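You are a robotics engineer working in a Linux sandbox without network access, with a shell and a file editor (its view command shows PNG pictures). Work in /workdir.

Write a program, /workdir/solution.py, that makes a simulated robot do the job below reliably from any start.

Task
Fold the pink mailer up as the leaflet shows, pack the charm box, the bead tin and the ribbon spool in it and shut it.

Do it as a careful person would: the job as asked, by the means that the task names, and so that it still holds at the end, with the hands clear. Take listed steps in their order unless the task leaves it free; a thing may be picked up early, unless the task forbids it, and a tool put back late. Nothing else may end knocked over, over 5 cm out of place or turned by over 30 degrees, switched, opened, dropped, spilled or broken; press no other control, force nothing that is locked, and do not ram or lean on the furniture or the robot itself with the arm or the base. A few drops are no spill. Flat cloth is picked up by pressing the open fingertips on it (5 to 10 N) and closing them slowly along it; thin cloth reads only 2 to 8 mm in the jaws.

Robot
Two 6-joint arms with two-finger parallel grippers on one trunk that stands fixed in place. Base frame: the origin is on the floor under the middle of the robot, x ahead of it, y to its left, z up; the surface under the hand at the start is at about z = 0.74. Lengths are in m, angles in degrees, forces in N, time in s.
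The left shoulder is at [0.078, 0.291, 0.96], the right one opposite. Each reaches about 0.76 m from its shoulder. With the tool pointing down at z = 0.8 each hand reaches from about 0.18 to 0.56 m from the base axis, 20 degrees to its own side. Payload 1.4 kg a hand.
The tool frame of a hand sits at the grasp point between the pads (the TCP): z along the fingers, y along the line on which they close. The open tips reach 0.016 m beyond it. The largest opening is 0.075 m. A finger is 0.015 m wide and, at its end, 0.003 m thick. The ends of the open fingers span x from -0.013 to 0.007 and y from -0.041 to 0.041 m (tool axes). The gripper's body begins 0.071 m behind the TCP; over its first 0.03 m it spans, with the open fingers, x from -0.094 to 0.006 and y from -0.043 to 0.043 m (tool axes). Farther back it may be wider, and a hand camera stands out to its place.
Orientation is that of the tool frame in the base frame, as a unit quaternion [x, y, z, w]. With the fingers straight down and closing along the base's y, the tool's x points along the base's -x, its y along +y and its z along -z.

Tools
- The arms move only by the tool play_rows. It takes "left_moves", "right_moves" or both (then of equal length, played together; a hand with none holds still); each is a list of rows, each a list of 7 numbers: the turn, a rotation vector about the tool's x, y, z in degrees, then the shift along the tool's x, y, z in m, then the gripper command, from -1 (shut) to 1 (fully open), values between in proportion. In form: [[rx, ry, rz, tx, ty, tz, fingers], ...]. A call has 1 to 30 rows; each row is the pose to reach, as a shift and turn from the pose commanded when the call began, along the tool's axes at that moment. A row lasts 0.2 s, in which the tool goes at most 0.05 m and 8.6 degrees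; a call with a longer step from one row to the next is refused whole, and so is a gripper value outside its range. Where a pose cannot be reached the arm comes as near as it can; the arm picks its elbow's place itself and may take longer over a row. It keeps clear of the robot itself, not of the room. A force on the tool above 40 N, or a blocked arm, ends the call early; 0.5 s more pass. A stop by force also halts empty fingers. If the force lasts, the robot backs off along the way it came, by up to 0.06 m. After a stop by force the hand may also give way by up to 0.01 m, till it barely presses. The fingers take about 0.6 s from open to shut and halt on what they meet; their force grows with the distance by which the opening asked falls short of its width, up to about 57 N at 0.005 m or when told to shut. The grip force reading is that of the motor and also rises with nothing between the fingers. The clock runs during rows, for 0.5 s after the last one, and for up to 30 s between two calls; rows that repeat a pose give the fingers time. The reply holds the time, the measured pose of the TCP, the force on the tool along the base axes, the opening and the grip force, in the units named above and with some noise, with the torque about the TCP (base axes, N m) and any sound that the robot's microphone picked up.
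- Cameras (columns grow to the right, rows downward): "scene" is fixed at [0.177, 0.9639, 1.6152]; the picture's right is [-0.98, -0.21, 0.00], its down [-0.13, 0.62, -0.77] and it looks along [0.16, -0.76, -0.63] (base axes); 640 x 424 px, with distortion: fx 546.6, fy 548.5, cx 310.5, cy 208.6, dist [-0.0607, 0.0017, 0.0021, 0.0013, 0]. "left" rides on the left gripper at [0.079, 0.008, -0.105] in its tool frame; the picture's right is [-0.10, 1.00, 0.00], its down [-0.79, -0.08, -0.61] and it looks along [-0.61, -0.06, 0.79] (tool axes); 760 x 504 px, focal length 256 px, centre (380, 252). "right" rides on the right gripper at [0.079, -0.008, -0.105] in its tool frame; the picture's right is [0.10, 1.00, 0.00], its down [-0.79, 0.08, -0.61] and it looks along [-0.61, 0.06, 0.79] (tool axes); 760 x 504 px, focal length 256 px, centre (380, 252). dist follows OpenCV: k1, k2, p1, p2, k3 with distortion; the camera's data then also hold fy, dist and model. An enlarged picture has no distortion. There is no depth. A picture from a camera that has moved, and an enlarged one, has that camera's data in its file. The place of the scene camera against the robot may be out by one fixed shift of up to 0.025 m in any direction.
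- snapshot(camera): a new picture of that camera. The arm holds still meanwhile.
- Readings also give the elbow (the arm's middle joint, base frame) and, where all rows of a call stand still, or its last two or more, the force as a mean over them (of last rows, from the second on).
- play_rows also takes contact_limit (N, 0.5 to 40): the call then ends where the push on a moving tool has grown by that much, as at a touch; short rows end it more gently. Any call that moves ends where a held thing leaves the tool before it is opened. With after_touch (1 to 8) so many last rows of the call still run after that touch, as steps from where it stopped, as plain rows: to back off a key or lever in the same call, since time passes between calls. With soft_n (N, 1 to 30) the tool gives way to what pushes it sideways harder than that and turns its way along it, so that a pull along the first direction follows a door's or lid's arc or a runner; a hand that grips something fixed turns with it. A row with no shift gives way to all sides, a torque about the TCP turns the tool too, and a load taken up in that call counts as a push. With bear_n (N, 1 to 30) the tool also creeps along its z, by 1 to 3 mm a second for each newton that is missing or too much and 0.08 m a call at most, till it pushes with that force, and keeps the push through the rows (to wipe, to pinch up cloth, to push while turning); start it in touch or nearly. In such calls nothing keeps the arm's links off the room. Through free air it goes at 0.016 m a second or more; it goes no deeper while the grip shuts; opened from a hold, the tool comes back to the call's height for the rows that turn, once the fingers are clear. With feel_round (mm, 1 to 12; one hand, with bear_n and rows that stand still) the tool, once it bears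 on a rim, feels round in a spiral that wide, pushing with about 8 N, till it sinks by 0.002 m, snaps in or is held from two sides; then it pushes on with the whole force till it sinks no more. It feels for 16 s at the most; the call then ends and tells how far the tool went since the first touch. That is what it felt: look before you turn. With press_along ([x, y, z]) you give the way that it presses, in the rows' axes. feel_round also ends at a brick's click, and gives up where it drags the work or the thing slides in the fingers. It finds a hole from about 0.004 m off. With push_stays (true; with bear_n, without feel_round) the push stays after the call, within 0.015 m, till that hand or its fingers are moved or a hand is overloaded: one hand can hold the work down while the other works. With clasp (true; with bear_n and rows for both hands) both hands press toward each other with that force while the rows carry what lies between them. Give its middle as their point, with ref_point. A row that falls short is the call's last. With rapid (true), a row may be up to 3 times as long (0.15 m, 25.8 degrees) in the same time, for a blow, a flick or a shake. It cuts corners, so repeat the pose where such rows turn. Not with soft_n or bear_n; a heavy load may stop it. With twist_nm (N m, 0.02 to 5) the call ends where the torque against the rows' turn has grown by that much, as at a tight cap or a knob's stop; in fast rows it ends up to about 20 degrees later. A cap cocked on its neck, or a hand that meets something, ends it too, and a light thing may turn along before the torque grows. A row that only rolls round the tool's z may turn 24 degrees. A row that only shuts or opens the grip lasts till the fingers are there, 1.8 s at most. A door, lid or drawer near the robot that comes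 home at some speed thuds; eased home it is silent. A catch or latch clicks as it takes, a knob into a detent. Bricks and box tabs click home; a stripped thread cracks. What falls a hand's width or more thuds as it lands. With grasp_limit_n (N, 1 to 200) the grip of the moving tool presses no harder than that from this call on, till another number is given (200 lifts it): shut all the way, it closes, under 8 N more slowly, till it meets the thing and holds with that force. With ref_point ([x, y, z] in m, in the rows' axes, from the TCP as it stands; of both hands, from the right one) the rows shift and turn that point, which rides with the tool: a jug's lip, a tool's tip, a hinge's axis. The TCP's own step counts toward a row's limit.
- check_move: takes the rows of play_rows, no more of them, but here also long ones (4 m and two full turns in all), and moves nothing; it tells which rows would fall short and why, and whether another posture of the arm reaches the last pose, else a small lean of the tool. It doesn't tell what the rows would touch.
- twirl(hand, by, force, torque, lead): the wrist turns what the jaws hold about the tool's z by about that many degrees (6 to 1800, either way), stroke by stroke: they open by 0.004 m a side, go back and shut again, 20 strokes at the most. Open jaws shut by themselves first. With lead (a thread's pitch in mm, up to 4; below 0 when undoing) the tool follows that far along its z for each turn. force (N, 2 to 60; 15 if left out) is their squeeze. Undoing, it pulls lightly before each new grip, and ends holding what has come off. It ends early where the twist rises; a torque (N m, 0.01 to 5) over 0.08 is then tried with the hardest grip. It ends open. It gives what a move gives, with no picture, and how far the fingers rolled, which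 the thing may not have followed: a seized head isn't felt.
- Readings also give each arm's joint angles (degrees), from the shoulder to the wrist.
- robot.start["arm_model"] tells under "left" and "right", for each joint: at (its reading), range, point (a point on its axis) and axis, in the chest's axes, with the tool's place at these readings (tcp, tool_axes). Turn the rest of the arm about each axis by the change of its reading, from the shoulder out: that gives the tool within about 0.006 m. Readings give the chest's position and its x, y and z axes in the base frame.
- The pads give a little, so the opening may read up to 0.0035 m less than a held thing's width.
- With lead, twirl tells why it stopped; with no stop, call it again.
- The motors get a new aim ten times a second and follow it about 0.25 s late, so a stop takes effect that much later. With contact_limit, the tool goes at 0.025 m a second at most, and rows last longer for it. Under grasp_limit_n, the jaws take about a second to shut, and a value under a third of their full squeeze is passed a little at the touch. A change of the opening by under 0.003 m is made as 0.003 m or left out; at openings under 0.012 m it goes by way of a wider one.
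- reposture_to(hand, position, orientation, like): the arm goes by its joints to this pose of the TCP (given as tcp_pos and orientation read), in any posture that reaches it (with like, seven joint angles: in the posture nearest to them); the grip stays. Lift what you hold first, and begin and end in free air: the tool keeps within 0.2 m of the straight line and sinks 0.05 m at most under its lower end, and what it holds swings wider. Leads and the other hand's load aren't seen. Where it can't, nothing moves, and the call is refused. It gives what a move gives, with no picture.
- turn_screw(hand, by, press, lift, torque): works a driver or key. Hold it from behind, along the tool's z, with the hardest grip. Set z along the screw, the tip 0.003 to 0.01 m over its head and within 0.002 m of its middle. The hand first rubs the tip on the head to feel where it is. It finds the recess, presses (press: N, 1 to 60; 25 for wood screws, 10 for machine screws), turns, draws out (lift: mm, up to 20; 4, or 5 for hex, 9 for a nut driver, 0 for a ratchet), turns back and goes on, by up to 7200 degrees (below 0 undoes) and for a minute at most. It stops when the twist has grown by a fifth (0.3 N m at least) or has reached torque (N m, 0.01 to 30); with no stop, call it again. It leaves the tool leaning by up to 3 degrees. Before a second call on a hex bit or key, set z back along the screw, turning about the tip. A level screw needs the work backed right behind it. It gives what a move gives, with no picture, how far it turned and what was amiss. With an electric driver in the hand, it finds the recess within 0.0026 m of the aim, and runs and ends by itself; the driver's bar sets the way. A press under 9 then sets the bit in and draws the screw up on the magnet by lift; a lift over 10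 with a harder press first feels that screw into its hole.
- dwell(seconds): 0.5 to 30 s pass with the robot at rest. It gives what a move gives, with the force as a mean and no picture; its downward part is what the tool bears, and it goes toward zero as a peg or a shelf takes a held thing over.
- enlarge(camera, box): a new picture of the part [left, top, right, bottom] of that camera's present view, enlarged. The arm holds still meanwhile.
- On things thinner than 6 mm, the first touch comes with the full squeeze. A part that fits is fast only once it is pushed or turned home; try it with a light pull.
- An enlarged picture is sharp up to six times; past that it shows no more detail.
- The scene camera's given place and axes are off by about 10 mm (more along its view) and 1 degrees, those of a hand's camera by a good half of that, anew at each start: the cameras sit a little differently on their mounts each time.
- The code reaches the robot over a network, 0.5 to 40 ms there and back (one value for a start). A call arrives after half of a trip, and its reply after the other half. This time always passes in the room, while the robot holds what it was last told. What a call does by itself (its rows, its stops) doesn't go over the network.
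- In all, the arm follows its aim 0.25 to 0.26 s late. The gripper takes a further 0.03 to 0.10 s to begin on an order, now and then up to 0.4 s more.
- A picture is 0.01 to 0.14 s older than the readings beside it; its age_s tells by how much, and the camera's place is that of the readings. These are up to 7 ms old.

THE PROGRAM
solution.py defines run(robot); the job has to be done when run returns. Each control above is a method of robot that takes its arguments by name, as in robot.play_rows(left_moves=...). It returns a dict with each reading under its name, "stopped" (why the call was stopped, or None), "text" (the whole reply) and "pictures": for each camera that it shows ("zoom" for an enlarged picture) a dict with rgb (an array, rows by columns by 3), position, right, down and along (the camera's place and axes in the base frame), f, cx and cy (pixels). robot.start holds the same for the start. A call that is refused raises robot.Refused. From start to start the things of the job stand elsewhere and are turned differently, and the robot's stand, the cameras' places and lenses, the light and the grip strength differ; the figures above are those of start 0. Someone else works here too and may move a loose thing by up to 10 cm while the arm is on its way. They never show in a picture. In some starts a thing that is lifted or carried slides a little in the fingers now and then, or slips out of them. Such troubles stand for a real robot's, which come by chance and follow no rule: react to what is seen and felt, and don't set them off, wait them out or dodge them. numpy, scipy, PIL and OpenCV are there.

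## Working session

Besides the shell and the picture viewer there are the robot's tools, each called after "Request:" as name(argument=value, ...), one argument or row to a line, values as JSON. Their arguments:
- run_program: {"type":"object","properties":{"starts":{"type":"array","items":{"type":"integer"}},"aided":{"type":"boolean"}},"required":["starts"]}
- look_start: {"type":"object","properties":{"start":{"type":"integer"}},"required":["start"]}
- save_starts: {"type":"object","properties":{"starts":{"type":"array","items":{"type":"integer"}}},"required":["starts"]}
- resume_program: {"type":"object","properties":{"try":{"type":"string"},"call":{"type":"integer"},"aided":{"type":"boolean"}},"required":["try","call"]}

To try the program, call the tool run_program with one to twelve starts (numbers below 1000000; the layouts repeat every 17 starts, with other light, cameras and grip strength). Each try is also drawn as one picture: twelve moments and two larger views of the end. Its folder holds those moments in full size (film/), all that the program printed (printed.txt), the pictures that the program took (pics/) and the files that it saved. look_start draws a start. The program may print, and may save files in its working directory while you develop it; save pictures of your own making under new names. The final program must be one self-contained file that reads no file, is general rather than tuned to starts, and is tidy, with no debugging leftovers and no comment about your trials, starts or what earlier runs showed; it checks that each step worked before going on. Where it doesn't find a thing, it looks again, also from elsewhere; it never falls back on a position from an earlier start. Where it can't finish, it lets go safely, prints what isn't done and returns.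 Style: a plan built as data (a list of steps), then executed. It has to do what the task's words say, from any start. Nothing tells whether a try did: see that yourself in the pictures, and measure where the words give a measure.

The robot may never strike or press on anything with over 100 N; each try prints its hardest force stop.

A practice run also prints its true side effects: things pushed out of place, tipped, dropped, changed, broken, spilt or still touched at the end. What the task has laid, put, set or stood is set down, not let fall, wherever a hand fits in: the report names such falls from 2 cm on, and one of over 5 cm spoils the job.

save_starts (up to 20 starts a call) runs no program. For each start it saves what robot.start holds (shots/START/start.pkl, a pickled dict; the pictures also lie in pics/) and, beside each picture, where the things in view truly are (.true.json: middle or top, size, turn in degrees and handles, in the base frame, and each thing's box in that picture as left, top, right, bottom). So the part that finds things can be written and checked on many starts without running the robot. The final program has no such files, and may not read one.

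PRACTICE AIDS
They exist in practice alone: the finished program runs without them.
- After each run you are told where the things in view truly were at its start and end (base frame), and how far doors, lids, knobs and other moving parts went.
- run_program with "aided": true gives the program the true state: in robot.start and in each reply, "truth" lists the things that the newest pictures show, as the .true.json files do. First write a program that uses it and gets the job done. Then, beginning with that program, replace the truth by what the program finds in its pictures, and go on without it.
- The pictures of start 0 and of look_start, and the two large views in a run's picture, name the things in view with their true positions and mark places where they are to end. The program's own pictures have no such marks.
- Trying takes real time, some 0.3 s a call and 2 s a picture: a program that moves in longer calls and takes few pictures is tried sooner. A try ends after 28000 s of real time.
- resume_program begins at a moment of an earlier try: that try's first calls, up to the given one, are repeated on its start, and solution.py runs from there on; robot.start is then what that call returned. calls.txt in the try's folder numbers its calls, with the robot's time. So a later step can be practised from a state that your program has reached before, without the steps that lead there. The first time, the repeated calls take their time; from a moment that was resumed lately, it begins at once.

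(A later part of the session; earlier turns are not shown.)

```bash
cd /workdir; for r in 20 27; do awk '/== tuck the flap in #1/{f=1;print;next} /^== /{f=0} f' runs/094_start$r/log.txt | cut -c1-150 | sed -n '1,1p;6,24p'; done; for r in runs/094*; do echo $r $(grep -E "Trouble" $r/log.txt | head -2 | cut -c22-110); done
```

```text
== tuck the flap in #1 call 925 t=854
936 tuck:85          r[27 -185 277] e[0 1 4] f[-0.4 -0 1.3] w20.0 |5,-3,-1 t0 LLW=80
  seen (0.476,-0.091,-11.8) FW=95 LID=31 TF=-12 LLW=84 RLW=105 q0.81 0s ERR -1.1,2.4,0.1 BW=-5 RLW=23 LID=9
939 tuck:88          r[59 -2 259] e[0 2 6] f[-0 0.2 0.9] w65.8 |1,-2,-0 t0 LWT=82
941 tuck:89          r[46 0 214] e[-4 0 0] f[-1 -0.3 0.9] w65.8 |1,-2,-0 t0 RLW=80 TF=-6
943 tuck:90          r[35 0 209] e[-8 0 -1] f[-1.9 -0.1 0.4] w65.5 |1,-2,-0 t0 LIW=94 LWT=85 TF=2
945 tuck:90          r[19 -2 202] e[-10 2 -6] f[-2.6 0.3 -1.1] w65.5 |-5,-6,-4 t0 LIW=92 LWT=88 LID=25 TF=8
947 tuck:92          r[-6 0 185] e[6 0 2] f[-2 0.2 -0.8] w65.5 |-11,-8,-7 t0 LIW=90 LWT=90 RLW=86 LID=35 LLW=86
949 tuck:92          r[-17 -1 170] e[13 1 11] f[-0.7 0.3 0.9] w65.8 |-11,-8,-7 t0 RLW=88 LID=43 TF=5
951 tuck:92          r[-18 -2 166] e[9 2 4] f[-0 0.3 -3] w65.8 |-11,-8,-7 t0 TF=7
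953 tuck:92          r[-15 -2 162] e[5 2 -2] f[1.1 0.2 -4.9] w65.8 |-11,-8,-7 t0 TF=11
955 tuck:92          r[-9 -2 158] e[-1 2 -8] f[1.7 0.4 -7] w65.8 |-11,-8,-7 t0 LIW=86 LWT=95
957 tuck:92          r[11 2 143] e[-18 -2 -2] f[0 0.2 -4] w65.5 |-11,-8,-7 t0 TF=2
959 tuck:92          r[14 3 140] e[-17 -3 -6] f[-0.1 0 -3.1] w65.5 |-11,-8,-7 t0 
961 tuck:92          r[20 3 136] e[-19 -3 -6] f[-0.1 0 -2] w65.8 |-11,-8,-7 t0 
Trouble as it went to tuck the flap in: the tuck flap has not given way
963 stand_off:188    r[21 3 136] e[-2 0 -1] f[-0.3 0.3 -0.2] w65.8 |-11,-8,-7 t0 
965 stand_off:188    r[25 4 137] e[-5 -1 -2] f[-0.8 0.2 -0.4] w74.7 |-11,-8,-7 t0 
965 stand_off:188    r[25 4 137] e[-5 -1 -2] f[-0.8 0.2 -0.4] w74.7 |-11,-8,-7 t0 
Trouble as it went to draw back: the right hand cannot reach [0.48 -0.091 1]
== tuck the flap in #1 call 848 t=791
859 tuck:85          r[21 -181 276] e[-1 -1 3] f[-0.4 -0.5 1] w20.1 |6,-3,-1 t0 
  seen (0.470,-0.088,-11.1) FW=95 LID=31 TF=-13 LLW=88 RLW=79 q0.87 0s ERR -2.7,2.7,0.4 LWT=-6 LIW=7 LID=7 LLW=7
862 tuck:88          r[58 -1 262] e[1 1 3] f[-0.6 -0.5 0.4] w66.1 |3,-3,-0 t0 
864 tuck:89          r[45 0 213] e[-5 0 1] f[-1.2 -0.3 0.9] w66.0 |3,-3,-0 t0 LWT=88 LIW=91 TF=-7
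866 tuck:90          r[30 1 207] e[-4 -1 2] f[-1.6 -0.2 0.6] w66.0 |3,-3,-0 t0 LWT=94 LIW=86 LID=27 TF=-3
868 tuck:90          r[18 0 200] e[-10 0 -5] f[-2.3 0.1 -1] w65.8 |1,-3,-1 t0 RLW=85 LID=30 TF=-1 LLW=84
870 tuck:92          r[-1 -1 191] e[-2 1 -5] f[-3 0.2 -3.4] w65.7 |-10,-8,-7 t0 TF=15
872 tuck:92          r[-3 -1 187] e[-3 0 -8] f[-2.3 0.3 -6.6] w65.7 |-10,-8,-7 t0 LWT=95 TF=20
874 tuck:92          r[-11 0 166] e[0 0 2] f[-2.2 0.1 -6] w65.7 |-10,-8,-7 t0 TF=58
876 tuck:92          r[-26 -1 146] e[13 1 13] f[1.3 -0.4 -2.1] w66.1 |-10,-8,-7 t0 RLW=88 LID=46 TF=41 LLW=88
878 tuck:92          r[-25 -2 143] e[13 2 6] f[3.1 0.1 -2.5] w66.1 |-10,-8,-7 t0 TF=46
880 tuck:92          r[-25 -1 137] e[16 1 2] f[4.3 -0 -3.1] w66.5 |-10,-8,-7 t0 TF=58
882 tuck:92          r[-24 -1 135] e[19 1 -2] f[6.2 -0.1 -5] w66.5 |-10,-8,-7 t0 TF=61
884 tuck:92          r[6 -4 129] e[-7 4 0] f[4.3 0.9 -2.7] w66.5 |19,3,11 t0 LID=48 TF=80
886 tuck:95          r[4 -4 129] e[-7 4 -3] f[2.6 0.8 -2.7] w58.5 |22,6,13 t0 TF=78
888 tuck:95          r[1 -3 128] e[-7 3 -3] f[0.7 0.3 -2.8] w51.4 |23,6,14 t0 TF=76
890 tuck:96          r[-3 -2 126] e[1 2 -7] f[-0.1 0.3 -3.7] w45.4 |24,7,14 t0 LIW=85
892 tuck:98          l[-64 153 97] e[1 1 2] f[0.1 -0.1 -0.2] w0.0 |31,14,16 t0 LID=58 TF=62
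894 tuck:101         r[-21 -5 104] e[13 5 8] f[-0.5 0.2 -1.1] w45.4 |31,14,17 t0 LID=64 TF=51
runs/094_start19
runs/094_start20 tuck the flap in: the tuck flap has not given way draw back: the right hand cannot reach [0.48 -0.091 1]
runs/094_start22 fold the lid's wings in: the mailer has been moved fold the lid's wings in: the mailer has been moved
runs/094_start23 tuck the flap in: left hand would fall short: row 20, 21, 22, 23, 24, 25 (row 20: the ar
runs/094_start25 tuck the flap in: stopped in row 1 (left hand): the arm was blocked (hand on something o
runs/094_start26 tuck the flap in: the tuck flap has not given way tuck the flap in: the mailer has been moved
runs/094_start27
runs/094_start28
runs/094_start29 tuck the flap in: the tuck flap has not given way
runs/094_start30 tuck the flap in: the mailer has been moved
runs/094_start32
runs/094_start33 roll the left side wall over and lock it: stopped in row 5 (left hand): the force on the
```

```bash
cd /workdir; ls; wc -l src/*.py; cat src/j_shut.py
```

```text
ba0.py
cal0.py
cal1.py
cal2.py
dev
dry.sh
fr.py
geo0.py
lg.sh
mont.py
old
pics
rect0.py
runs
shots
sm.sh
solution.py
src
start0
t_guess.py
   125 src/a_geom.py
   267 src/b_arm.py
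    63 src/c_box.py
   113 src/c_vision.py
   126 src/d_blank.py
   197 src/e_track.py
    73 src/f_items.py
   250 src/g_bench.py
   333 src/h_fold.py
   200 src/i_pack.py
   119 src/j_shut.py
    84 src/z_plan.py
  1950 total
# ---------------------------------------------------------------- shutting the box

WING_GRIPS = {"left": grip(0.038, -0.019, 65, -1), "right": grip(0.038, 0.019, -69, 1)}
TILTED = 18    # the angle of the lid at which both hands reach its wings
PROPPED = 42   # the angle at which the lid's wing lands on the finger under it
# Lowering the lid with its flap between the jaws: its angle and their opening.
LOWERING = [(47, 0.046), (54, 0.046), (60, 0.046), (66, 0.046), (71, 0.046), (76, 0.05), (81, 0.056), (86, 0.062), (91, 0.062)]


class Shutting(Bench):

    def wings_are_in(self):
        return self.angle("lid") > 45 or (self.angle("lid") > 15 and min(map(self.angle, WINGS)) > 70)

    def bring_lid(self):
        """The left hand tilts the lid forward by a wing, as the right one takes the box to where it is shut.
        Dragged by its lid alone, the box would chatter and shake the items toward the front wall."""
        def at(lid):
            return self.place("left lid wing", {"lid": lid}) @ WING_GRIPS["left"]

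        self.hold_front("right", grip(0.044, 0.026, -50, -1), 90)
        self.carry("wings")
        self.see()
        self.pinch("left", "left lid wing", WING_GRIPS["left"], 0.04, 0.03)
        self.work("left", [at(0), at(10), at(TILTED)], -Z, step=0.02)
        self.angles["lid"] = TILTED
        self.carry("shut")
        self.go("left", at(TILTED), -3 * Z)
        self.let_go("right", 0.05, 0.03)
        self.go("right", self.off(self.arms["right"].aim, (-0.02, -0.06, 0.01)))
        self.see()

    def fold_wings(self):
        """Take a wing in each hand, fold both and tilt the lid until they are caught between the side walls."""
        def at(lid, wing):
            changes = {"lid": lid, **dict.fromkeys(WINGS, wing)}
            return {side: self.place(side + " lid wing", changes) @ WING_GRIPS[side] for side in SIDES}

        def both(stages, force):
            self.move({side: [stage[side] for stage in stages] for side in SIDES}, dict.fromkeys(SIDES, -force * Z), step=0.02, linger=1)

        if self.angle("lid") < TILTED - 5 or not self.is_at("shut"):
            self.bring_lid()
        for side in SIDES:
            if not self.busy[side]:
                self.pinch(side, side + " lid wing", WING_GRIPS[side], 0.04, 0.03)
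        bent = max(map(self.angle, WINGS))
        both([at(lid, max(wing, bent)) for lid, wing in ((TILTED, 0), (12, 30), (8, 60), (8, 93))], 1.5)
        both([at(15, 93), at(25, 92), at(35, 91), at(45, 90), at(52, 90)], 2.5)
        self.call("dwell", seconds=8)
        self.move({side: arm.aim for side, arm in self.arms.items()})
        self.move({side: arm.aim for side, arm in self.arms.items()}, opening=0.02, linger=2)
        way_out = [(10, 0, 0, 0), (25, 0.01, 0.07, 0.015), (40, 0.02, 0.11, 0.06)]
        self.move({side: [self.off(back(arm.aim, 0.03) @ pose(rot(Y, pitch)), (x, SIGN[side] * y, z)) for pitch, x, y, z in way_out]
                   for side, arm in self.arms.items()})
        self.busy = dict.fromkeys(SIDES, False)

    def prop_lid(self):
        """Lay the left hand's fingers on the side wall under the lid, where they stop it halfway and hold the box."""
        def at(*point):
            z = (sin(38) * cos(22), -cos(38) * cos(22), -sin(22))
            return self.hand(point, z, (-cos(38), -sin(38), 0), (-0.007, 0, TIP[2]))

        self.approach("left", at(-0.05, 0.15, 0.1), 0)
        self.go("left", [at(-0.04, 0.13, 0.085), at(-0.028, 0.1, 0.078), at(-0.026, 0.068, 0.073)], step=0.02)
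        self.go("left", at(-0.02, 0.068, 0.068), -3 * Z, step=0.01)
        self.press("left", at(-0.02, 0.068, 0.066), 12)

    def tuck(self):
        """Bend the tuck flap down over the propped lid, keep it bent between the jaws, and lower it into the box."""
        def on_flap(lid, flap, pitch, opening=0.066, place=0.038):
            P = self.panel("tuck flap", {"lid": lid, "tuck flap": flap})
            return self.hand(app(P, (place, 0, -CARD / 2)), (cos(pitch), 0, -sin(pitch)), -Y, (0, opening / 2, TIP[2])), P[:3, 2]

        def on_both(lid, opening):
            """One fingertip on the lid, the other on the flap, but never below the front wall's top."""
            changes = {"lid": lid, "tuck flap": 116}
            near = app(self.panel("tuck flap", changes), (0.041, 0, -CARD / 2))
            P = self.panel("lid", changes)
            far = app(P, (0.071, 0, -CARD / 2))
            across = unit(np.maximum(near, (-1, -1, 0.068)) - far)
            return self.hand(far + across * opening / 2, np.cross(across, Y), -Y), P[:3, 2]

        self.prop_lid()
        self.see()
        lid, bent = self.angle("lid"), self.angle("tuck flap")
        first = on_flap(lid - 11, bent, 62)[0]
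        self.approach("right", [self.off(first, (-0.05, -0.15, 0.04)), self.off(first, 0.04 * Z)], 0.066)
        self.work("right", [on_flap(lid - 9, bent, 66, place=0.036)[0], on_flap(lid - 3, bent, 68, place=0.036)[0]], step=0.02)
        self.insist("right", [on_flap(lid + 3, bent, 70), on_flap(PROPPED, bent + 2, 73)], 0.5, 3)
        flaps = [flap for flap in (10, 20, 35, 50, 65, 80, 92, 100) if flap > bent]
        self.insist("right", [on_flap(PROPPED, flap, min(75 + flap / 5, 82)) for flap in flaps], 4, 9)
        self.demand(apart(self.arms["right"].pose, self.arms["right"].aim)[0] < 0.016, "the tuck flap has not given way")
        for opening, force in ((0.058, 4), (0.052, 2)):
            self.work("right", on_flap(PROPPED - 1, 104, 84, opening, 0.04)[0], (force, 0, -3), opening, step=0.015)
        self.work("right", on_both(PROPPED - 1, 0.046)[0], -3 * Z, 0.046, step=0.015, linger=2)
        prop = self.arms["left"].pose
        self.leave("left", [prop, self.off(prop, (-0.012, 0.03, 0.012)), self.off(prop, (-0.03, 0.09, 0.04))], step=0.015)
        for lid, opening in LOWERING:
            self.arms["right"].opening = opening
            self.insist("right", [on_both(lid, opening)], 3, 6 if lid < 85 else 12)
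        T = on_both(*LOWERING[-1])[0]
        self.work("right", T, -11 * Z, linger=3)
        self.leave("right", [T, self.hand((-0.045, 0, 0.12), (0.35, 0, -1), -Y)])

    def flap_is_in(self):
        return self.angle("lid") > 72 and self.angle("lid") + self.angle("tuck flap") > 155

    def press_lid(self):
        def at(lid):
            return self.hand(app(self.panel("lid", {"lid": lid}), (0.095, 0, -CARD / 2)), (0.35, 0, -1), -X)

        now = self.angle("lid")
        self.approach("right", shifted(at(now), 0.035 * Z), 0)
        self.insist("right", [(at(lid), -Z) for lid in (now, 74, 82, 88, 91, 92) if lid >= now], 2, 12)
        self.work("right", at(92), -12 * Z, linger=2)
        self.leave("right", [at(90), shifted(at(90), 0.06 * Z)])
```

```bash
cd /workdir; diff old/src_093/j_shut.py src/j_shut.py; cat src/z_plan.py; cat dev/dv.py
```

```text
87c87
<         first = on_flap(lid, bent, 62)[0]
---
>         first = on_flap(lid - 11, bent, 62)[0]
89c89
<         self.work("right", on_flap(lid - 3, bent, 68, place=0.036)[0], step=0.02)
---
>         self.work("right", [on_flap(lid - 9, bent, 66, place=0.036)[0], on_flap(lid - 3, bent, 68, place=0.036)[0]], step=0.02)
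92a93
>         self.demand(apart(self.arms["right"].pose, self.arms["right"].aim)[0] < 0.016, "the tuck flap has not given way")
# ---------------------------------------------------------------- the job

class Job(Folding, Packing, Shutting):

    def survey(self):
        """Find the blank, and calibrate both arms on it."""
        self.M, aside = None, 0.05 * (self.attempt - 1)
        self.move({side: self.arms[side].swing([shifted(PARKED[side], -SIGN[side] * aside * Y)]) for side in SIDES}, linger=1)
        mailer, score = find_blank([*map(self.look, SIDES), Picture(self.call("snapshot", camera="scene")["pictures"]["scene"])])
        self.demand(score > 0.5, "the blank is not to be seen")
        for side in ("right", "left"):
            self.travel(OTHER[side], PARKED[OTHER[side]])
            mailer = calibrate(self, side, mailer)
        self.M, self.angles = centre_between(self.arms.values(), mailer), {}
        self.edge = app(self.M, np.c_[OUTLINE, 0 * OUTLINE[:, 0]])[:, 0].min()

    def find_tray(self):
        target = np.array([0.42, 0.14 + 0.08 * (self.attempt // 2) * (-1) ** self.attempt, TABLE])
        self.travel("left", self.viewpoint("left", target, [(0.14, 0.1, 0.38), (0.1, 0.1, 0.33)]), linger=1)
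        tray, score = find_tray([self.look("left")])
        self.demand(score > 0.45, "the tray is not to be seen")
        self.tray = tray


# A step: what it is, how it is done, the creases' angles that it should leave, how it is known to be done,
# the steps that have to hold before each try at it, and how often it is tried.
Step = namedtuple("Step", "what action outcome done needs tries", defaults=((), 4))

SLIDE = Step("slide the blank between the hands", Job.slide, {}, lambda job: job.is_at("pry", 0.02, 7), tries=12)
SQUARE = Step("turn the mailer square to the robot", Job.turn_round, {}, lambda job: job.is_at("right ears", 0.06, 22))
EARS = {side: Step(f"fold the {side} ears in", partial(Job.fold_ears, side=side), ears(side, 98),
                   lambda job, side=side: side in job.rolled or all(map(job.ear_is_in, ears(side, 0))), [SQUARE])
        for side in SIDES}
UPRIGHT = Step("stand both walls upright", Job.straighten, {"front wall": 88, "back wall": 81},
               lambda job: "right" in job.rolled or (
                   job.angle("back wall") > 73 and job.angle("front wall") > 84 and job.is_at("right side")))
TO_TRAY = Step("bring the box to the tray", partial(Job.bring_box, station="pack"), {}, lambda job: job.is_at("pack"))
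TO_HANDS = Step("bring the box between the hands", partial(Job.bring_box, station="wings"), {},
                lambda job: job.is_at("wings") or job.is_at("shut", 0.07, 20))
PACKED = [Step(f"pack the {name}", partial(Job.pack, name=name), {}, partial(Job.is_packed, name=name), [TO_TRAY], 7)
          for name in ITEMS]
WINGS_IN = Step("fold the lid's wings in", Job.fold_wings, {"lid": 27, **dict.fromkeys(WINGS, 86)}, Job.wings_are_in,
                [*PACKED, TO_HANDS])
TUCK = Step("tuck the flap in", Job.tuck, {"lid": 90, "tuck flap": 89}, Job.flap_is_in, [WINGS_IN])

PLAN = [
    Step("find the mailer", Job.survey, {}, lambda job: job.M is not None and job.sure),
    Step("find the tray", Job.find_tray, {}, lambda job: job.tray is not None),
    Step("pry the front of the blank up", Job.pry, {"back wall": 16, "tipped": 16},
         lambda job: job.angle("back wall") > 8, [SLIDE], 5),
    Step("start the back crease", Job.tip_up, {"back wall": 48, "tipped": 48}, lambda job: job.angle("back wall") > 32),
    Step("fold the front wall up", Job.fold_front, {"tipped": 0, "back wall": 44, "front wall": 85},
         lambda job: job.angle("front wall") > 70),
    Step("fold the back wall up", Job.fold_back, {"back wall": 80, "lid": -21}, lambda job: job.angle("back wall") > 68),
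    EARS["right"],
    EARS["left"],
    *(Step(f"roll the {side} side wall over and lock it", partial(Job.fold_side, side=side),
           {**side_wall(side), "front wall": 89, "back wall": 90}, lambda job, side=side: side in job.latched, needs)
      for side, needs in (("right", [EARS["right"], UPRIGHT]), ("left", [EARS["left"]]))),
    *PACKED,
    WINGS_IN,
    TUCK,
    Step("press the lid home", Job.press_lid, {"lid": 91, "tuck flap": 89}, lambda job: job.angle("lid") > 86, [TUCK]),
]


def due(job, step):
    """The step itself, or the first of those that it needs which does not hold."""
    return next((due(job, need) for need in step.needs if not need.done(job)), step)


def work_through(job, plan):
    for number, step in enumerate(plan):
        while not step.done(job):
            now = due(job, step)
            if job.tries[now.what] == now.tries:
                print(f"Could not {now.what}. Not done: {'; '.join(step.what for step in plan[number:])}.")
                return
            job.perform(now)
    print("The mailer is folded, packed and shut.")


def run(robot):
    work_through(Job(robot), PLAN)
import sys,glob,pickle,os,traceback,time,gzip
for _f in sorted(glob.glob('/workdir/src/*.py')): exec(compile(open(_f).read(),_f,'exec'),globals())
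np.set_printoptions(suppress=True,linewidth=200,formatter={'float':lambda x:f'{x:g}','int':str})
ABB={'FW':'front wall','BW':'back wall','LID':'lid','TF':'tuck flap','TIP':'tipped'}
for _s in SIDES:
    for _n in ('front ear','back ear','outer wall','wall top','inner wall','lid wing'): ABB[(_s[0]+''.join(w[0] for w in _n.split())).upper()]=_s+' '+_n
SH={v:k for k,v in ABB.items()}
def ang(**k): return {ABB[a]:v for a,v in k.items()}
def fa(A,ref=None,tol=1.5): return ' '.join(f'{SH[n]}={v:.0f}' for n,v in A.items() if abs(v-(ref or {}).get(n,0))>tol)
def fm(M): return f'({M[0,3]:.3f},{M[1,3]:.3f},{heading(M):.1f})'
def caller():
    st=[t for t in traceback.extract_stack() if '/src/' in t.filename and os.path.basename(t.filename)[0] in 'hijz' and t.name!='work_through']
    return f'{st[-1].name}:{st[-1].lineno}' if st else 'see'
def pack_pic(p): return dict(jpg=cv2.imencode('.png',p.rgb)[1],pose=p.pose,focal=p.focal,centre=p.centre,dist=p.distortion)
def unpack_pic(d):
    T=d['pose']; p=Picture(dict(rgb=cv2.imdecode(d['jpg'],1),along=T[:3,2],right=T[:3,0],position=T[:3,3],f=d['focal'][0],fy=d['focal'][1],cx=d['centre'][0],cy=d['centre'][1],dist=d['dist'])); return p
def true_tray(T):
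    return on_table(*T['bead tin']['centre'][:2],bearing(np.subtract(T['charm box']['centre'],T['ribbon spool']['centre'])))
class Dev(Job):
    """logs; with truthful, uses the truth in place of the vision"""
    n=0; off_=None; tM=None; nd=0; stop_at=None
    def __init__(s,robot):
        s.tA={}; s.shown={}; s.T={}; Job.__init__(s,robot)
    def __getstate__(s):
        d=dict(s.__dict__); d.pop('robot'); d['reply']={k:v for k,v in d['reply'].items() if k!='pictures'}; return d
    def call(s,name,**kw):
        r=Job.call(s,name,**kw); s.n+=1
        if 'truth' in r: s.take_truth(r['truth'])
        if name=='play_rows':
            for l in r['text'].split('\n'):
                if not l.startswith(('clock','left_','right_','chest','stops so','left joints','right joints')): print('    !',s.n,l[:160])
        return r
    def take_truth(s,truth):
        T={t['name']:t for t in truth}; s.T.update(T); s.fresh=T
        s.tA.update({n[12:]:t['now'] for n,t in T.items() if 'now' in t and n.startswith('pink mailer ')})
        if 'pink mailer' in T:
            m=T['pink mailer']; s.tilt=m['tilt']; s.tA['tipped']=m['tilt'] if m['tilt']>2 and s.tA.get('front wall',0)<50 else 0
        P=fold(s.tA); N=[n for n in('front wall','back wall','left outer wall','right outer wall','left front ear','right front ear','left back ear','right back ear') if 'pink mailer '+n in T]
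        k=[n for n in N if 'wall' in n]
        if len(k)>1: N=k
        if len(N)<2: return
        A=np.array([P[n][:2,3] for n in N]); B=np.array([T['pink mailer '+n]['pivot'][:2] for n in N]); a=A-A.mean(0); c=B-B.mean(0)
        yaw=np.degrees(np.arctan2((a[:,0]*c[:,1]-a[:,1]*c[:,0]).sum(),(a*c).sum()))
        s.tM=on_table(*(B.mean(0)-rot(Z,yaw)[:2,:2]@A.mean(0)),yaw)
    def move(s,paths,*a,**k):
        try: Job.move(s,paths,*a,**k)
        finally:
            if s.M is not None and caller()!='see':
                I=inv(s.M); o=f'{s.n:3d} {caller():16s}'
                for side in paths:
                    if len(paths)>1 and s.holder and s.holder[0]==side: continue
                    arm=s.arms[side]; p=app(I@arm.pose,TIP)*1000; e=app(I@arm.aim,TIP)*1000-p
                    o+=f' {side[0]}{np.round(p).astype(int)} e{np.round(e).astype(int)} f{np.round(I[:3,:3]@arm.felt(),1)} w{s.width(side)*1000:.1f}'
                if s.off_ is not None:
                    D=I@s.off_@s.tM; o+=f' |{D[0,3]*1000:.0f},{D[1,3]*1000:.0f},{heading(D):.0f} t{s.tilt} '+fa(s.tA,s.shown)
                    s.shown.update({n:v for n,v in s.tA.items() if abs(v-s.shown.get(n,0))>1.5})
                if caller().startswith(('latch','roll_side','stroke','press_top','catch')) or os.environ.get('TAB'):
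                    k=list(paths)[0]; A=s.tA; t=app(fold(A)[k+' inner wall'],(.064,0,0))*1000
                    o=o.split(' t'+str(s.tilt))[0]+f' t{s.tilt} |'+' '.join(f'{A.get(n,0):.1f}' for n in (k+' outer wall',k+' wall top',k+' inner wall','back wall','front wall'))+f' tab {abs(t[1]):.1f},{t[2]:.1f}'
                print(o)
    def dump(s,kind,**d):
        s.nd+=1; pickle.dump(dict(d,kind=kind,at=caller(),step=s.step,M=s.M,angles=dict(s.angles),tM=None if s.off_ is None else s.off_@s.tM,tA=dict(s.tA),T=dict(s.T),off=s.off_,tilt=getattr(s,'tilt',0),
                                 hands={k:(a.pose,s.width(k),s.busy[k]) for k,a in s.arms.items()}),open(f'data_{s.n:04d}_{kind}.pkl','wb'))
    def estimate(s,pictures,outcome):
        if s.off_ is None and s.tM is not None: s.off_=s.M@inv(s.tM); print('calibrated',fm(s.M),'true',fm(s.tM))
        s.dump('box',pictures=[pack_pic(p) for p in pictures],outcome=outcome,locked=s.locked())
        t=time.process_time(); Job.estimate(s,pictures,outcome); o=f'  seen {fm(s.M)} {fa({n:v for n,v in s.angles.items() if n not in s.locked()},tol=4)} q{LAST["track"][2]:.2f} {time.process_time()-t:.0f}s'
        if s.tM is not None:
            D=inv(s.off_@s.tM)@s.M; o+=f' ERR {D[0,3]*1000:.1f},{D[1,3]*1000:.1f},{heading(D):.1f} '+fa({n:s.angle(n)-v for n,v in s.tA.items()},tol=4.5)
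        print(o)
    def spot(s,p,name,around,reach):
        J=Job.spot(s,p,name,around,reach); t=s.T.get(name); o=f'   {name} q{LAST["match_item"][1]:.2f} '+(fm(J) if J is not None else 'NONE')+f' {np.round(s.stowed[name][:2]*1000) if name in s.stowed else ""}'
        if t and s.off_ is not None:
            I=app(s.off_,np.array(t['centre'])-.0085*Z); o+=f' true tilt {t["tilt"]} inbox {np.round(app(inv(s.off_@s.tM),I)*1000)}'+(f' err {np.round((J[:3,3]-I)*1000)}' if J is not None else '')
        if J is None: s.dump('item',pictures=[pack_pic(p)],name=name)
        print(o); return J
    def perform(s,step):
        s.step=step.what
        if s.stop_at and s.stop_at in step.what: raise SystemExit
        s.top=LAST['top']; pickle.dump(s,open(f'state_{s.n:04d}.pkl','wb'))
        print(f"== {step.what} #{s.tries[step.what]+1} call {s.n} t={s.reply.get('clock',0):.0f}")
        if step.what in s.hooks: s.hooks[step.what](s)
        Job.perform(s,step)
        if 'tray' in step.what and 'find' in step.what and s.tray is not None: print('tray',fm(s.tray),' '.join(k+fm(s.station(k)) for k in STATIONS))
LAST={}; Dev.hooks={}
def _watch(name,show=None):
    f=globals()[name]
    def g(*a,**k):
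        r=LAST[name]=f(*a,**k)
        if show: print('  ',name,show(r,*a))
        return r
    globals()[name]=g
for _n in ('track','match_item','least_squares'): _watch(_n)
if not os.environ.get('QUIET') and not sys.argv[0].endswith(('tt.py','ti.py','dry.py')):
    _watch('find_blank',lambda r,*a:f'{fm(r[0])} {r[1]:.2f}'); _watch('find_tray',lambda r,*a:f'{fm(r[0])} {r[1]:.2f}'); _watch('calibrate',lambda r,rig,*a:f'{fm(r)} misfit {np.sqrt(np.mean(LAST["least_squares"].fun**2)):.2f} n{len(LAST["least_squares"].fun)}')
_due=due
def due(job,step):
    if sys._getframe(1).f_code.co_name=='work_through': LAST['top']=[p.what for p in PLAN].index(step.what)
    return _due(job,step)
def dev(resume=None,stop_at=None,first=None,hooks={}):
    def run(robot):
        out=sys.stdout; sys.stdout=open('log.txt','w',buffering=1); Dev.hooks=hooks
        try:
            if resume:
                s=pickle.load(open(glob.glob(f'/workdir/runs/{resume[0]}*/state_{resume[1]:04d}.pkl')[0],'rb')); s.robot=robot; s.__dict__.setdefault('rolled',set(s.latched))
            else: s=Dev(robot); s.top=0
            s.stop_at=stop_at
            if first: first(s)
            work_through(s,PLAN[s.top:])
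        except SystemExit: pass
        except Exception as e:
            print('CRASH',repr(e)[:300],[(os.path.basename(t.filename),t.lineno) for t in traceback.extract_tb(e.__traceback__)][1:])
        sys.stdout=out; print(open('log.txt').read().split('\n')[-2][:200])
    return run
```

```bash
cd /workdir; cat src/a_geom.py src/b_arm.py src/c_box.py
```

```text
from collections import Counter, namedtuple
from copy import copy
from functools import partial
from itertools import product

import cv2
import numpy as np
from scipy.linalg import block_diag
from scipy.ndimage import map_coordinates
from scipy.optimize import least_squares
from scipy.spatial.transform import Rotation

SIDES = ("left", "right")
SIGN = {"left": 1, "right": -1}
OTHER = {"left": "right", "right": "left"}
TABLE = 0.740
X, Y, Z = np.eye(3)


class Trouble(Exception):
    """A step did not come out as it should."""


# ---------------------------------------------------------------- geometry

def unit(v):
    v = np.asarray(v, float)
    return v / np.linalg.norm(v)


def sin(degrees):
    return np.sin(np.radians(degrees))


def cos(degrees):
    return np.cos(np.radians(degrees))


def blend(x, xs, rows):
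    """Rows given at xs, interpolated at x."""
    return np.array([np.interp(x, xs, column) for column in np.transpose(rows)])


def pose(R=None, p=(0, 0, 0)):
    T = np.eye(4)
    if R is not None:
        T[:3, :3] = R
    T[:3, 3] = p
    return T


def inv(T):
    return pose(T[:3, :3].T, -T[:3, :3].T @ T[:3, 3])


def app(T, points):
    return np.asarray(points, float) @ T[:3, :3].T + T[:3, 3]


def app_each(poses, point):
    return (np.asarray(poses) @ np.r_[point, 1])[:, :3]


def rot(axis, degrees):
    x, y, z = unit(axis)
    K = np.array([[0, -z, y], [z, 0, -x], [-y, x, 0]])
    return np.eye(3) + sin(degrees) * K + (1 - cos(degrees)) * K @ K


def about(point, axis, degrees):
    R = rot(axis, degrees)
    return pose(R, point - R @ np.asarray(point, float))


def rotvec(R):
    return Rotation.from_matrix(R).as_rotvec()


def nudge(v):
    """The pose of a turn v[:3] (degrees) and a shift v[3:] (mm)."""
    return pose(Rotation.from_rotvec(v[:3], degrees=True).as_matrix(), np.asarray(v[3:]) / 1000)


def frame(z, x):
    """Axes with the given z, and an x as near the given one as may be."""
    z, x = unit(z), np.asarray(x, float)
    x = unit(x - z * (x @ z))
    return np.column_stack([x, np.cross(z, x), z])


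def between(A, B, t):
    turn = Rotation.from_rotvec(t * rotvec(A[:3, :3].T @ B[:3, :3])).as_matrix()
    return pose(A[:3, :3] @ turn, A[:3, 3] + t * (B[:3, 3] - A[:3, 3]))


def apart(A, B):
    """Distance and angle between two poses."""
    return np.linalg.norm(A[:3, 3] - B[:3, 3]), np.degrees(np.linalg.norm(rotvec(A[:3, :3].T @ B[:3, :3])))


def shifted(T, by):
    return pose(None, by) @ T


def back(T, distance):
    return T @ pose(None, (0, 0, -distance))


def bearing(v):
    return np.degrees(np.arctan2(v[1], v[0]))


def on_table(x, y, yaw):
    return pose(rot(Z, yaw), (x, y, TABLE))


def heading(T):
    return bearing(T[:, 0])


def downward(p, yaw=0.0, pitch=0.0, roll=0.0):
    """A tool pose with the fingers down, then leant forward (pitch) and to the left (roll), and turned."""
    return pose(rot(Z, yaw) @ rot(Y, -pitch) @ rot(X, roll) @ frame(-Z, -X), p)


# ---------------------------------------------------------------- arms

JOINTS = [0, 1, 3, 4, 5, 6]
WRIST = (-0.044, 0, -0.167)                                 # places in the tool's axes
TIP = (0, 0, 0.016)
BULGES = [(0.084, 0, -0.118), (-0.078, 0, -0.085), WRIST]
PLATE = (0.175, 0.86)                                       # x and z of the upper front edge of the plate under the arms
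JOINT_LAG = np.array([0.2, 0.75, 0.55, 0.45, 0.45, 0.38])   # degrees by which friction holds each joint back
STIFFNESS = np.array([80, 80, 80, 10, 10, 10])              # N m per radian
MOST_GIVE = (0.114, 18.5)                                   # with more than this (m, degrees) an arm counts as blocked
BACKLASH = np.array([0.16, 0.03, 0.0, 0.0, 0.0, 0.05])      # degrees by which each link trails its motor
# Expected spread of what is calibrated: camera mount, arm base, joint zeros, sag per N m.
SPREAD = np.array([0.8, 0.8, 0.8, 8, 8, 14, 0.3, 0.3, 0.3, 10, 5, 3, 1, 1, 1.5, 2, 1.5, 1, 0.1, 0.15, 0.4, 0.4])
AHEAD = 9   # which of them is the shift of the arm's base along x


class Arm:
    """Kinematics of one arm, with the difference between where it reads and where it truly is."""

    def __init__(self, start, side):
        model = start["arm_model"][side]
        chest = pose(None, (0, 0, start["chest position"][2]))
        self.side = side
        self.rest = np.array(model["at"])[JOINTS]
        self.limits = np.array(model["range"])[JOINTS]
        self.points = app(chest, np.array(model["point"])[JOINTS])
        self.axes = np.array([unit(a) for a in np.array(model["axis"])[JOINTS]])
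        self.tool = pose(frame(model["tool_axes"][2], model["tool_axes"][0]), app(chest, model["tcp"]))
        self.command = self.reading(start)
        picture = Picture(start["pictures"][side])
        self.given_mount, self.focal, self.centre = inv(self.command) @ picture.pose, picture.focal, picture.centre
        self.q = self.wanted = self.solve(self.command, self.rest)[0]
        self.lead = np.zeros(6)
        self.push = np.zeros(3)
        self.trailing = np.zeros(6)
        self.opening = start[side + "_gripper_width"]
        self.calibrate(np.zeros(len(SPREAD)))

    def calibrate(self, values):
        self.values = values
        self.mount = self.given_mount @ nudge(values[:6])
        self.base = pose(None, self.points[0]) @ nudge(values[6:12]) @ pose(None, -self.points[0])
        self.zeros = values[12:18]
        self.sag = np.r_[0, values[18:22], 0]

    def reading(self, reply):
        return pose(Rotation.from_quat(reply[self.side + "_orientation"]).as_matrix(), reply[self.side + "_tcp_pos"])

    def chain(self, q):
        """The tool's pose, and a point and the direction of each joint's axis."""
        T, points, axes = np.eye(4), [], []
        for point, axis, turn in zip(self.points, self.axes, q - self.rest):
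            points.append(app(T, point))
            axes.append(T[:3, :3] @ axis)
            T = T @ about(point, axis, turn)
        return T @ self.tool, np.array(points), np.array(axes)

    def solve(self, T, q):
        """Joint angles near q that read as the pose T, and by how much they miss it."""
        q = np.array(q, float)
        for _ in range(30):
            now, points, axes = self.chain(q)
            miss = np.r_[T[:3, 3] - now[:3, 3], 0.2 * rotvec(T[:3, :3] @ now[:3, :3].T)]
            if np.linalg.norm(miss) < 2e-5:
                break
            J = np.vstack([np.cross(axes, now[:3, 3] - points).T, 0.2 * axes.T])
            step = np.linalg.solve(J.T @ J + 1e-5 * np.eye(6), J.T @ miss)
            q += np.degrees(step * min(1, 0.4 / np.abs(step).max()))
            q[2] = np.clip(q[2], 1, 178)
        return q, np.linalg.norm(miss)

    def weight(self, q):
        """The torque that the links' weight puts on each joint."""
        T, points, axes = self.chain(q)
        middles = np.vstack([(points[1:4] + points[2:5]) / 2, app(T, [(-0.044, 0, -0.15), (-0.035, 0, -0.085)])])
        pull = np.outer([1.4, 1.0, 0.45, 0.4, 0.7], -9.8 * Z)
        torques = np.einsum("jlk,jk->jl", np.cross(middles[None] - points[:, None], pull[None]), axes)
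        return (torques * np.triu(np.ones((6, 5)), -1)).sum(1)

    def true_pose(self, q, trailing=0.0, weight=None):
        weight = self.weight(q) if weight is None else weight
        return self.base @ self.chain(q + self.zeros + self.sag * weight - BACKLASH * trailing)[0]

    def joints_for(self, T, near):
        """The readings at which the tool truly has the pose T, and the degrees left to the nearest joint stop."""
        q, miss = self.solve(inv(self.base) @ T, near + self.zeros)
        q = q - self.zeros - self.sag * self.weight(q)
        room = np.minimum(q - self.limits[:, 0], self.limits[:, 1] - q)
        room[2] -= 15
        return q, (room.min() if miss < 1e-3 else -90.0)

    def give(self, q, force):
        """The degrees by which the joints give way when the fingertips push with this force."""
        T, points, axes = self.chain(q)
        return np.degrees(np.cross(axes, app(T, TIP) - points) @ force / STIFFNESS)

    def felt(self):
        """The force with which the fingertips push, as the joints' give tells it."""
        T, points, axes = self.chain(self.q)
        levers = np.cross(axes, app(T, TIP) - points) / (STIFFNESS * JOINT_LAG)[:, None]
        return self.push + np.linalg.lstsq(levers, np.radians(self.wanted - self.q) / JOINT_LAG, rcond=None)[0]

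    def posture(self, T):
        swivel = bearing(app(T, WRIST) - self.points[0]) * self.axes[0, 2]
        return self.joints_for(T, np.array([swivel, 30, 100, 50, 90, 0]))

    def room(self, T):
        """The degrees left to the nearest joint stop, or the millimetres between the hand and the robot's own plate."""
        q, degrees = self.posture(T)
        gaps = np.maximum(app(self.chain(q)[0], BULGES)[:, ::2] - PLATE, 0)
        return min(degrees, 1000 * np.linalg.norm(gaps, axis=1).min() - 20)

    def swing(self, goals):
        """Poses on the way to each goal in turn along which the joints turn evenly."""
        path, q = [], self.wanted
        for goal in goals:
            before, q = q, self.posture(goal)[0]
            count = int(np.abs(q - before).max() / 12) + 1
            path += [self.true_pose(before + (q - before) * k / count) for k in range(1, count)] + [goal]
        return path

    @property
    def pose(self):
        return self.true_pose(self.q, self.trailing)

    @property
    def aim(self):
        return self.true_pose(self.wanted)


class Rig:
    """The robot, moved in true poses of the tools."""

    def __init__(self, robot):
        self.robot = robot
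        self.reply = robot.start
        self.clicks = 0
        self.arms = {side: Arm(robot.start, side) for side in SIDES}

    def call(self, name, **arguments):
        reply = getattr(self.robot, name)(**arguments)
        if "clock" in reply:
            self.reply = reply
            self.clicks += sum(line.count("click") for line in reply["text"].splitlines() if line.startswith("heard"))
            for arm in self.arms.values():
                arm.q = arm.solve(arm.reading(reply), np.array(reply[arm.side + "_joint angles"])[JOINTS])[0]
        return reply

    def width(self, side):
        return self.reply[side + "_gripper_width"]

    @staticmethod
    def row_counts(arm, path, pushes, step):
        """How many rows it takes to get on to each pose of the path."""
        distances, angles = np.transpose([apart(A, B) for A, B in zip([arm.aim, *path], path)])
        changes = np.linalg.norm(np.diff([arm.push, *pushes], axis=0), axis=1)
        counts = np.maximum((distances + 0.002 * changes) / step, (angles + changes) / min(6.0, 400 * step))
        return np.maximum(np.ceil(counts), 1)

    @staticmethod
    def plan_rows(arm, path, pushes, counts):
        """For each row on the way through the poses of path: joints wanted, their lead, the push and the command."""
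        rows, last, q, lead, pushed, command = [], arm.aim, arm.wanted, arm.lead, arm.push, arm.command
        for goal, push, count in zip(path, pushes, counts):
            for t in np.arange(1, count + 1) / count:
                new, room = arm.joints_for(between(last, goal, t), q)
                if room < -6:
                    raise Trouble(f"the {arm.side} hand cannot reach {np.round(goal[:3, 3], 3)}")
                force = pushed + t * (push - pushed)
                lead = np.clip(lead + 2 * (new - q), -JOINT_LAG, JOINT_LAG)
                q = new
                force = force / max(1, *np.divide(apart(arm.chain(q)[0], arm.chain(q + arm.give(q, force))[0]), MOST_GIVE))
                before, command = command, arm.chain(q + lead + arm.give(q, force))[0]
                parts = int(max(np.divide(apart(before, command), (0.045, 8)))) + 1
                rows += [(q, lead, force, between(before, command, (k + 1) / parts)) for k in range(parts)]
            last, pushed = goal, push
        return rows

    def move(self, paths, pushes=None, step=0.03, opening=None, linger=0, carrying=False, **options):
        """Take the hands along their paths (side: poses), pushing as told (side: forces); paths of one length keep in step.
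        A hand without a path keeps on as it is."""
        paths = {side: np.reshape(path, (-1, 4, 4)) for side, path in paths.items()}
        pushes = {side: np.broadcast_to((pushes or {}).get(side, 0.0), (len(path), 3)) for side, path in paths.items()}
        counts = {side: self.row_counts(self.arms[side], path, pushes[side], step) for side, path in paths.items()}
        plans = {side: [(arm.wanted, arm.lead, arm.push, arm.command)] for side, arm in self.arms.items()}
        for side, path in paths.items():
            in_step = np.max([other for other in counts.values() if len(other) == len(path)], axis=0)
            plans[side] = self.plan_rows(self.arms[side], path, pushes[side], in_step)
            if opening is not None:
                self.arms[side].opening = opening
        count = max(map(len, plans.values())) + linger
        for plan in plans.values():
            plan += plan[-1:] * (count - len(plan))
        for first in range(0, count, 30):
            parts = {side: plan[first:first + 30] for side, plan in plans.items()}
            for _ in range(3):
                stopped = self.play(parts, options)
                if not stopped:
                    break
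                if carrying or "left the tool" not in stopped:
                    raise Trouble(stopped)
                parts = self.rest_of(parts)

    def play(self, parts, options):
        moves = {side + "_moves": self.as_rows(self.arms[side], part) for side, part in parts.items()}
        check = self.call("check_move", **moves)["text"]
        if "fall short" in check:
            raise Trouble(check)
        stopped = self.call("play_rows", **moves, **options)["stopped"]
        for side, part in parts.items():
            self.note_command(self.arms[side], part, stopped)
        return stopped

    def rest_of(self, parts):
        """The rows that are left after a stop, led up to from the present commands."""
        misses = [[np.dot(apart(self.arms[side].chain(row[0])[0], self.arms[side].command), (1, 0.002)) for row in part]
                  for side, part in parts.items()]
        first, rest = np.sum(misses, axis=0).argmin(), {}
        for side, part in parts.items():
            *state, command = part[first]
            lead_in = [(*state, between(self.arms[side].command, command, t)) for t in (0.25, 0.5, 0.75)]
            rest[side] = (lead_in + part[first:])[-30:]
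        return rest

    @staticmethod
    def as_rows(arm, part):
        fingers = float(np.clip(arm.opening / 0.0375 - 1, -1, 1))
        steps = [inv(arm.command) @ row[-1] for row in part]
        return [[*np.degrees(rotvec(T[:3, :3])).tolist(), *T[:3, 3].tolist(), fingers] for T in steps]

    def note_command(self, arm, part, stopped):
        """After a stop the robot takes the measured pose for its command."""
        if stopped:
            arm.wanted, arm.lead, arm.push, arm.command = arm.q, np.zeros(6), np.zeros(3), arm.reading(self.reply)
        else:
            arm.wanted, arm.lead, arm.push, arm.command = part[-1]
        arm.trailing = arm.lead / JOINT_LAG

    def go(self, side, path, push=0.0, **options):
        self.move({side: path}, {side: push}, **options)

    def home_in(self, side, T, **options):
        """Go to a pose, and aim past it by as much as friction leaves the fingertips short of it."""
        self.go(side, T, linger=1, **options)
        short = (app(T, TIP) - app(self.arms[side].pose, TIP)) * (1, 1, 0)
        if np.linalg.norm(short) > 0.0015:
            self.go(side, shifted(T, np.clip(short, -0.005, 0.005)), linger=1, **options)

    def travel(self, side, goals, **options):
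        self.go(side, self.arms[side].swing(np.reshape(goals, (-1, 4, 4))), **options)

    def fingers(self, side, opening, **options):
        arm = self.arms[side]
        self.go(side, arm.aim, arm.push, opening=opening, linger=2, **options)
        return self.width(side)

    def look(self, side, box=None):
        """A picture from a hand's camera, with the calibrated pose of that camera."""
        if box is None:
            picture = Picture(self.call("snapshot", camera=side)["pictures"][side])
        else:
            picture = Picture(self.call("enlarge", camera=side, box=box)["pictures"]["zoom"])
        arm = self.arms[side]
        picture.pose = arm.pose @ arm.mount
        return picture


# ---------------------------------------------------------------- the mailer
# Its axes: origin on the table under the middle of its floor, x from the front wall to the lid, y to the left.

CARD = 0.003


def mirrored(half):
    return half + [(x, -y) for x, y in half[::-1]]


def make_panels():
    """For each panel: its parent, its crease, and its corners in the flat blank, counter-clockwise."""
    table = [("floor", None, (0, 0), (1, 0), mirrored([(59, 93.3), (-59, 93.3)])),
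             ("front wall", "floor", (-59, 0), (-1, 0), mirrored([(-59, 90), (-120.8, 90)])),
             ("back wall", "floor", (59, 0), (1, 0), mirrored([(121.5, 90), (59, 90)])),
             ("lid", "back wall", (122.2, 0), (1, 0), mirrored([(234, 82.3), (122.2, 82.3)])),
             ("tuck flap", "lid", (234, 0), (1, 0), mirrored([(291, 56.8), (286, 69), (272.2, 76.7), (234, 76.7)]))]
    ear = [(61.4, 90), (118.7, 90), (116.8, 118.5), (103, 143.4), (65.4, 143.4)]
    for side, s in SIGN.items():
        for name, parent, crease, corners in (
                ("front ear", "front wall", (-90, 90), [(-x, y) for x, y in ear[::-1]]),
                ("back ear", "back wall", (90, 90), ear),
                ("outer wall", "floor", (0, 93.3), [(-59.8, 93.3), (59.8, 93.3), (59.8, 156.3), (-59.8, 156.3)]),
                ("wall top", side + " outer wall", (0, 156.3), [(-56, 156.3), (56, 156.3), (56, 163.3), (-56, 163.3)]),
                ("inner wall", side + " wall top", (0, 163.3), [(-55.6, 163.3), (55.6, 163.3), (52.8, 222.3), (-52.8, 222.3)]),
                ("lid wing", "lid", (175, 82.3), [(122.5, 82.3), (227.6, 82.3), (209.4, 134.7), (171.4, 134.7), (153.2, 123.5),
                                                  (137.6, 110.4), (127.2, 96.8)])):
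            table.append((f"{side} {name}", parent, (crease[0], s * crease[1]), (0, s), [(x, s * y) for x, y in corners[::s]]))
    return {name: Panel(parent, crease, out, corners) for name, parent, crease, out, corners in table}


class Panel:
    """Its own axes: origin in the middle of its crease, x away from the crease, z out of its inner face."""

    def __init__(self, parent, crease, out, corners):
        self.parent = parent
        self.flat = pose(frame(Z, (*out, 0)), (*np.divide(crease, 1000), CARD / 2))
        self.corners = app(inv(self.flat), np.c_[np.divide(corners, 1000), np.full(len(corners), CARD / 2)])


PANELS = make_panels()
WINGS = [side + " lid wing" for side in SIDES]


def ears(side, angle):
    return {f"{side} {end} ear": angle for end in ("front", "back")}


def side_wall(side):
    """The angles of a side wall that is locked over its ears."""
    return {**ears(side, 90), side + " outer wall": 90, side + " wall top": 81, side + " inner wall": 99}


def fold(angles):
    """The pose of each panel in the mailer's axes, with the creases at these angles (0 where none is given).
    The angle "tipped" is that by which the whole has tipped over the crease of its back wall."""
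    poses, moved = {}, {None: about(PANELS["back wall"].flat[:3, 3], Y, angles.get("tipped", 0.0))}
    for name, panel in PANELS.items():
        poses[name] = moved[panel.parent] @ panel.flat @ pose(rot(Y, -angles.get(name, 0.0)))
        moved[name] = poses[name] @ inv(panel.flat)
    return poses
```

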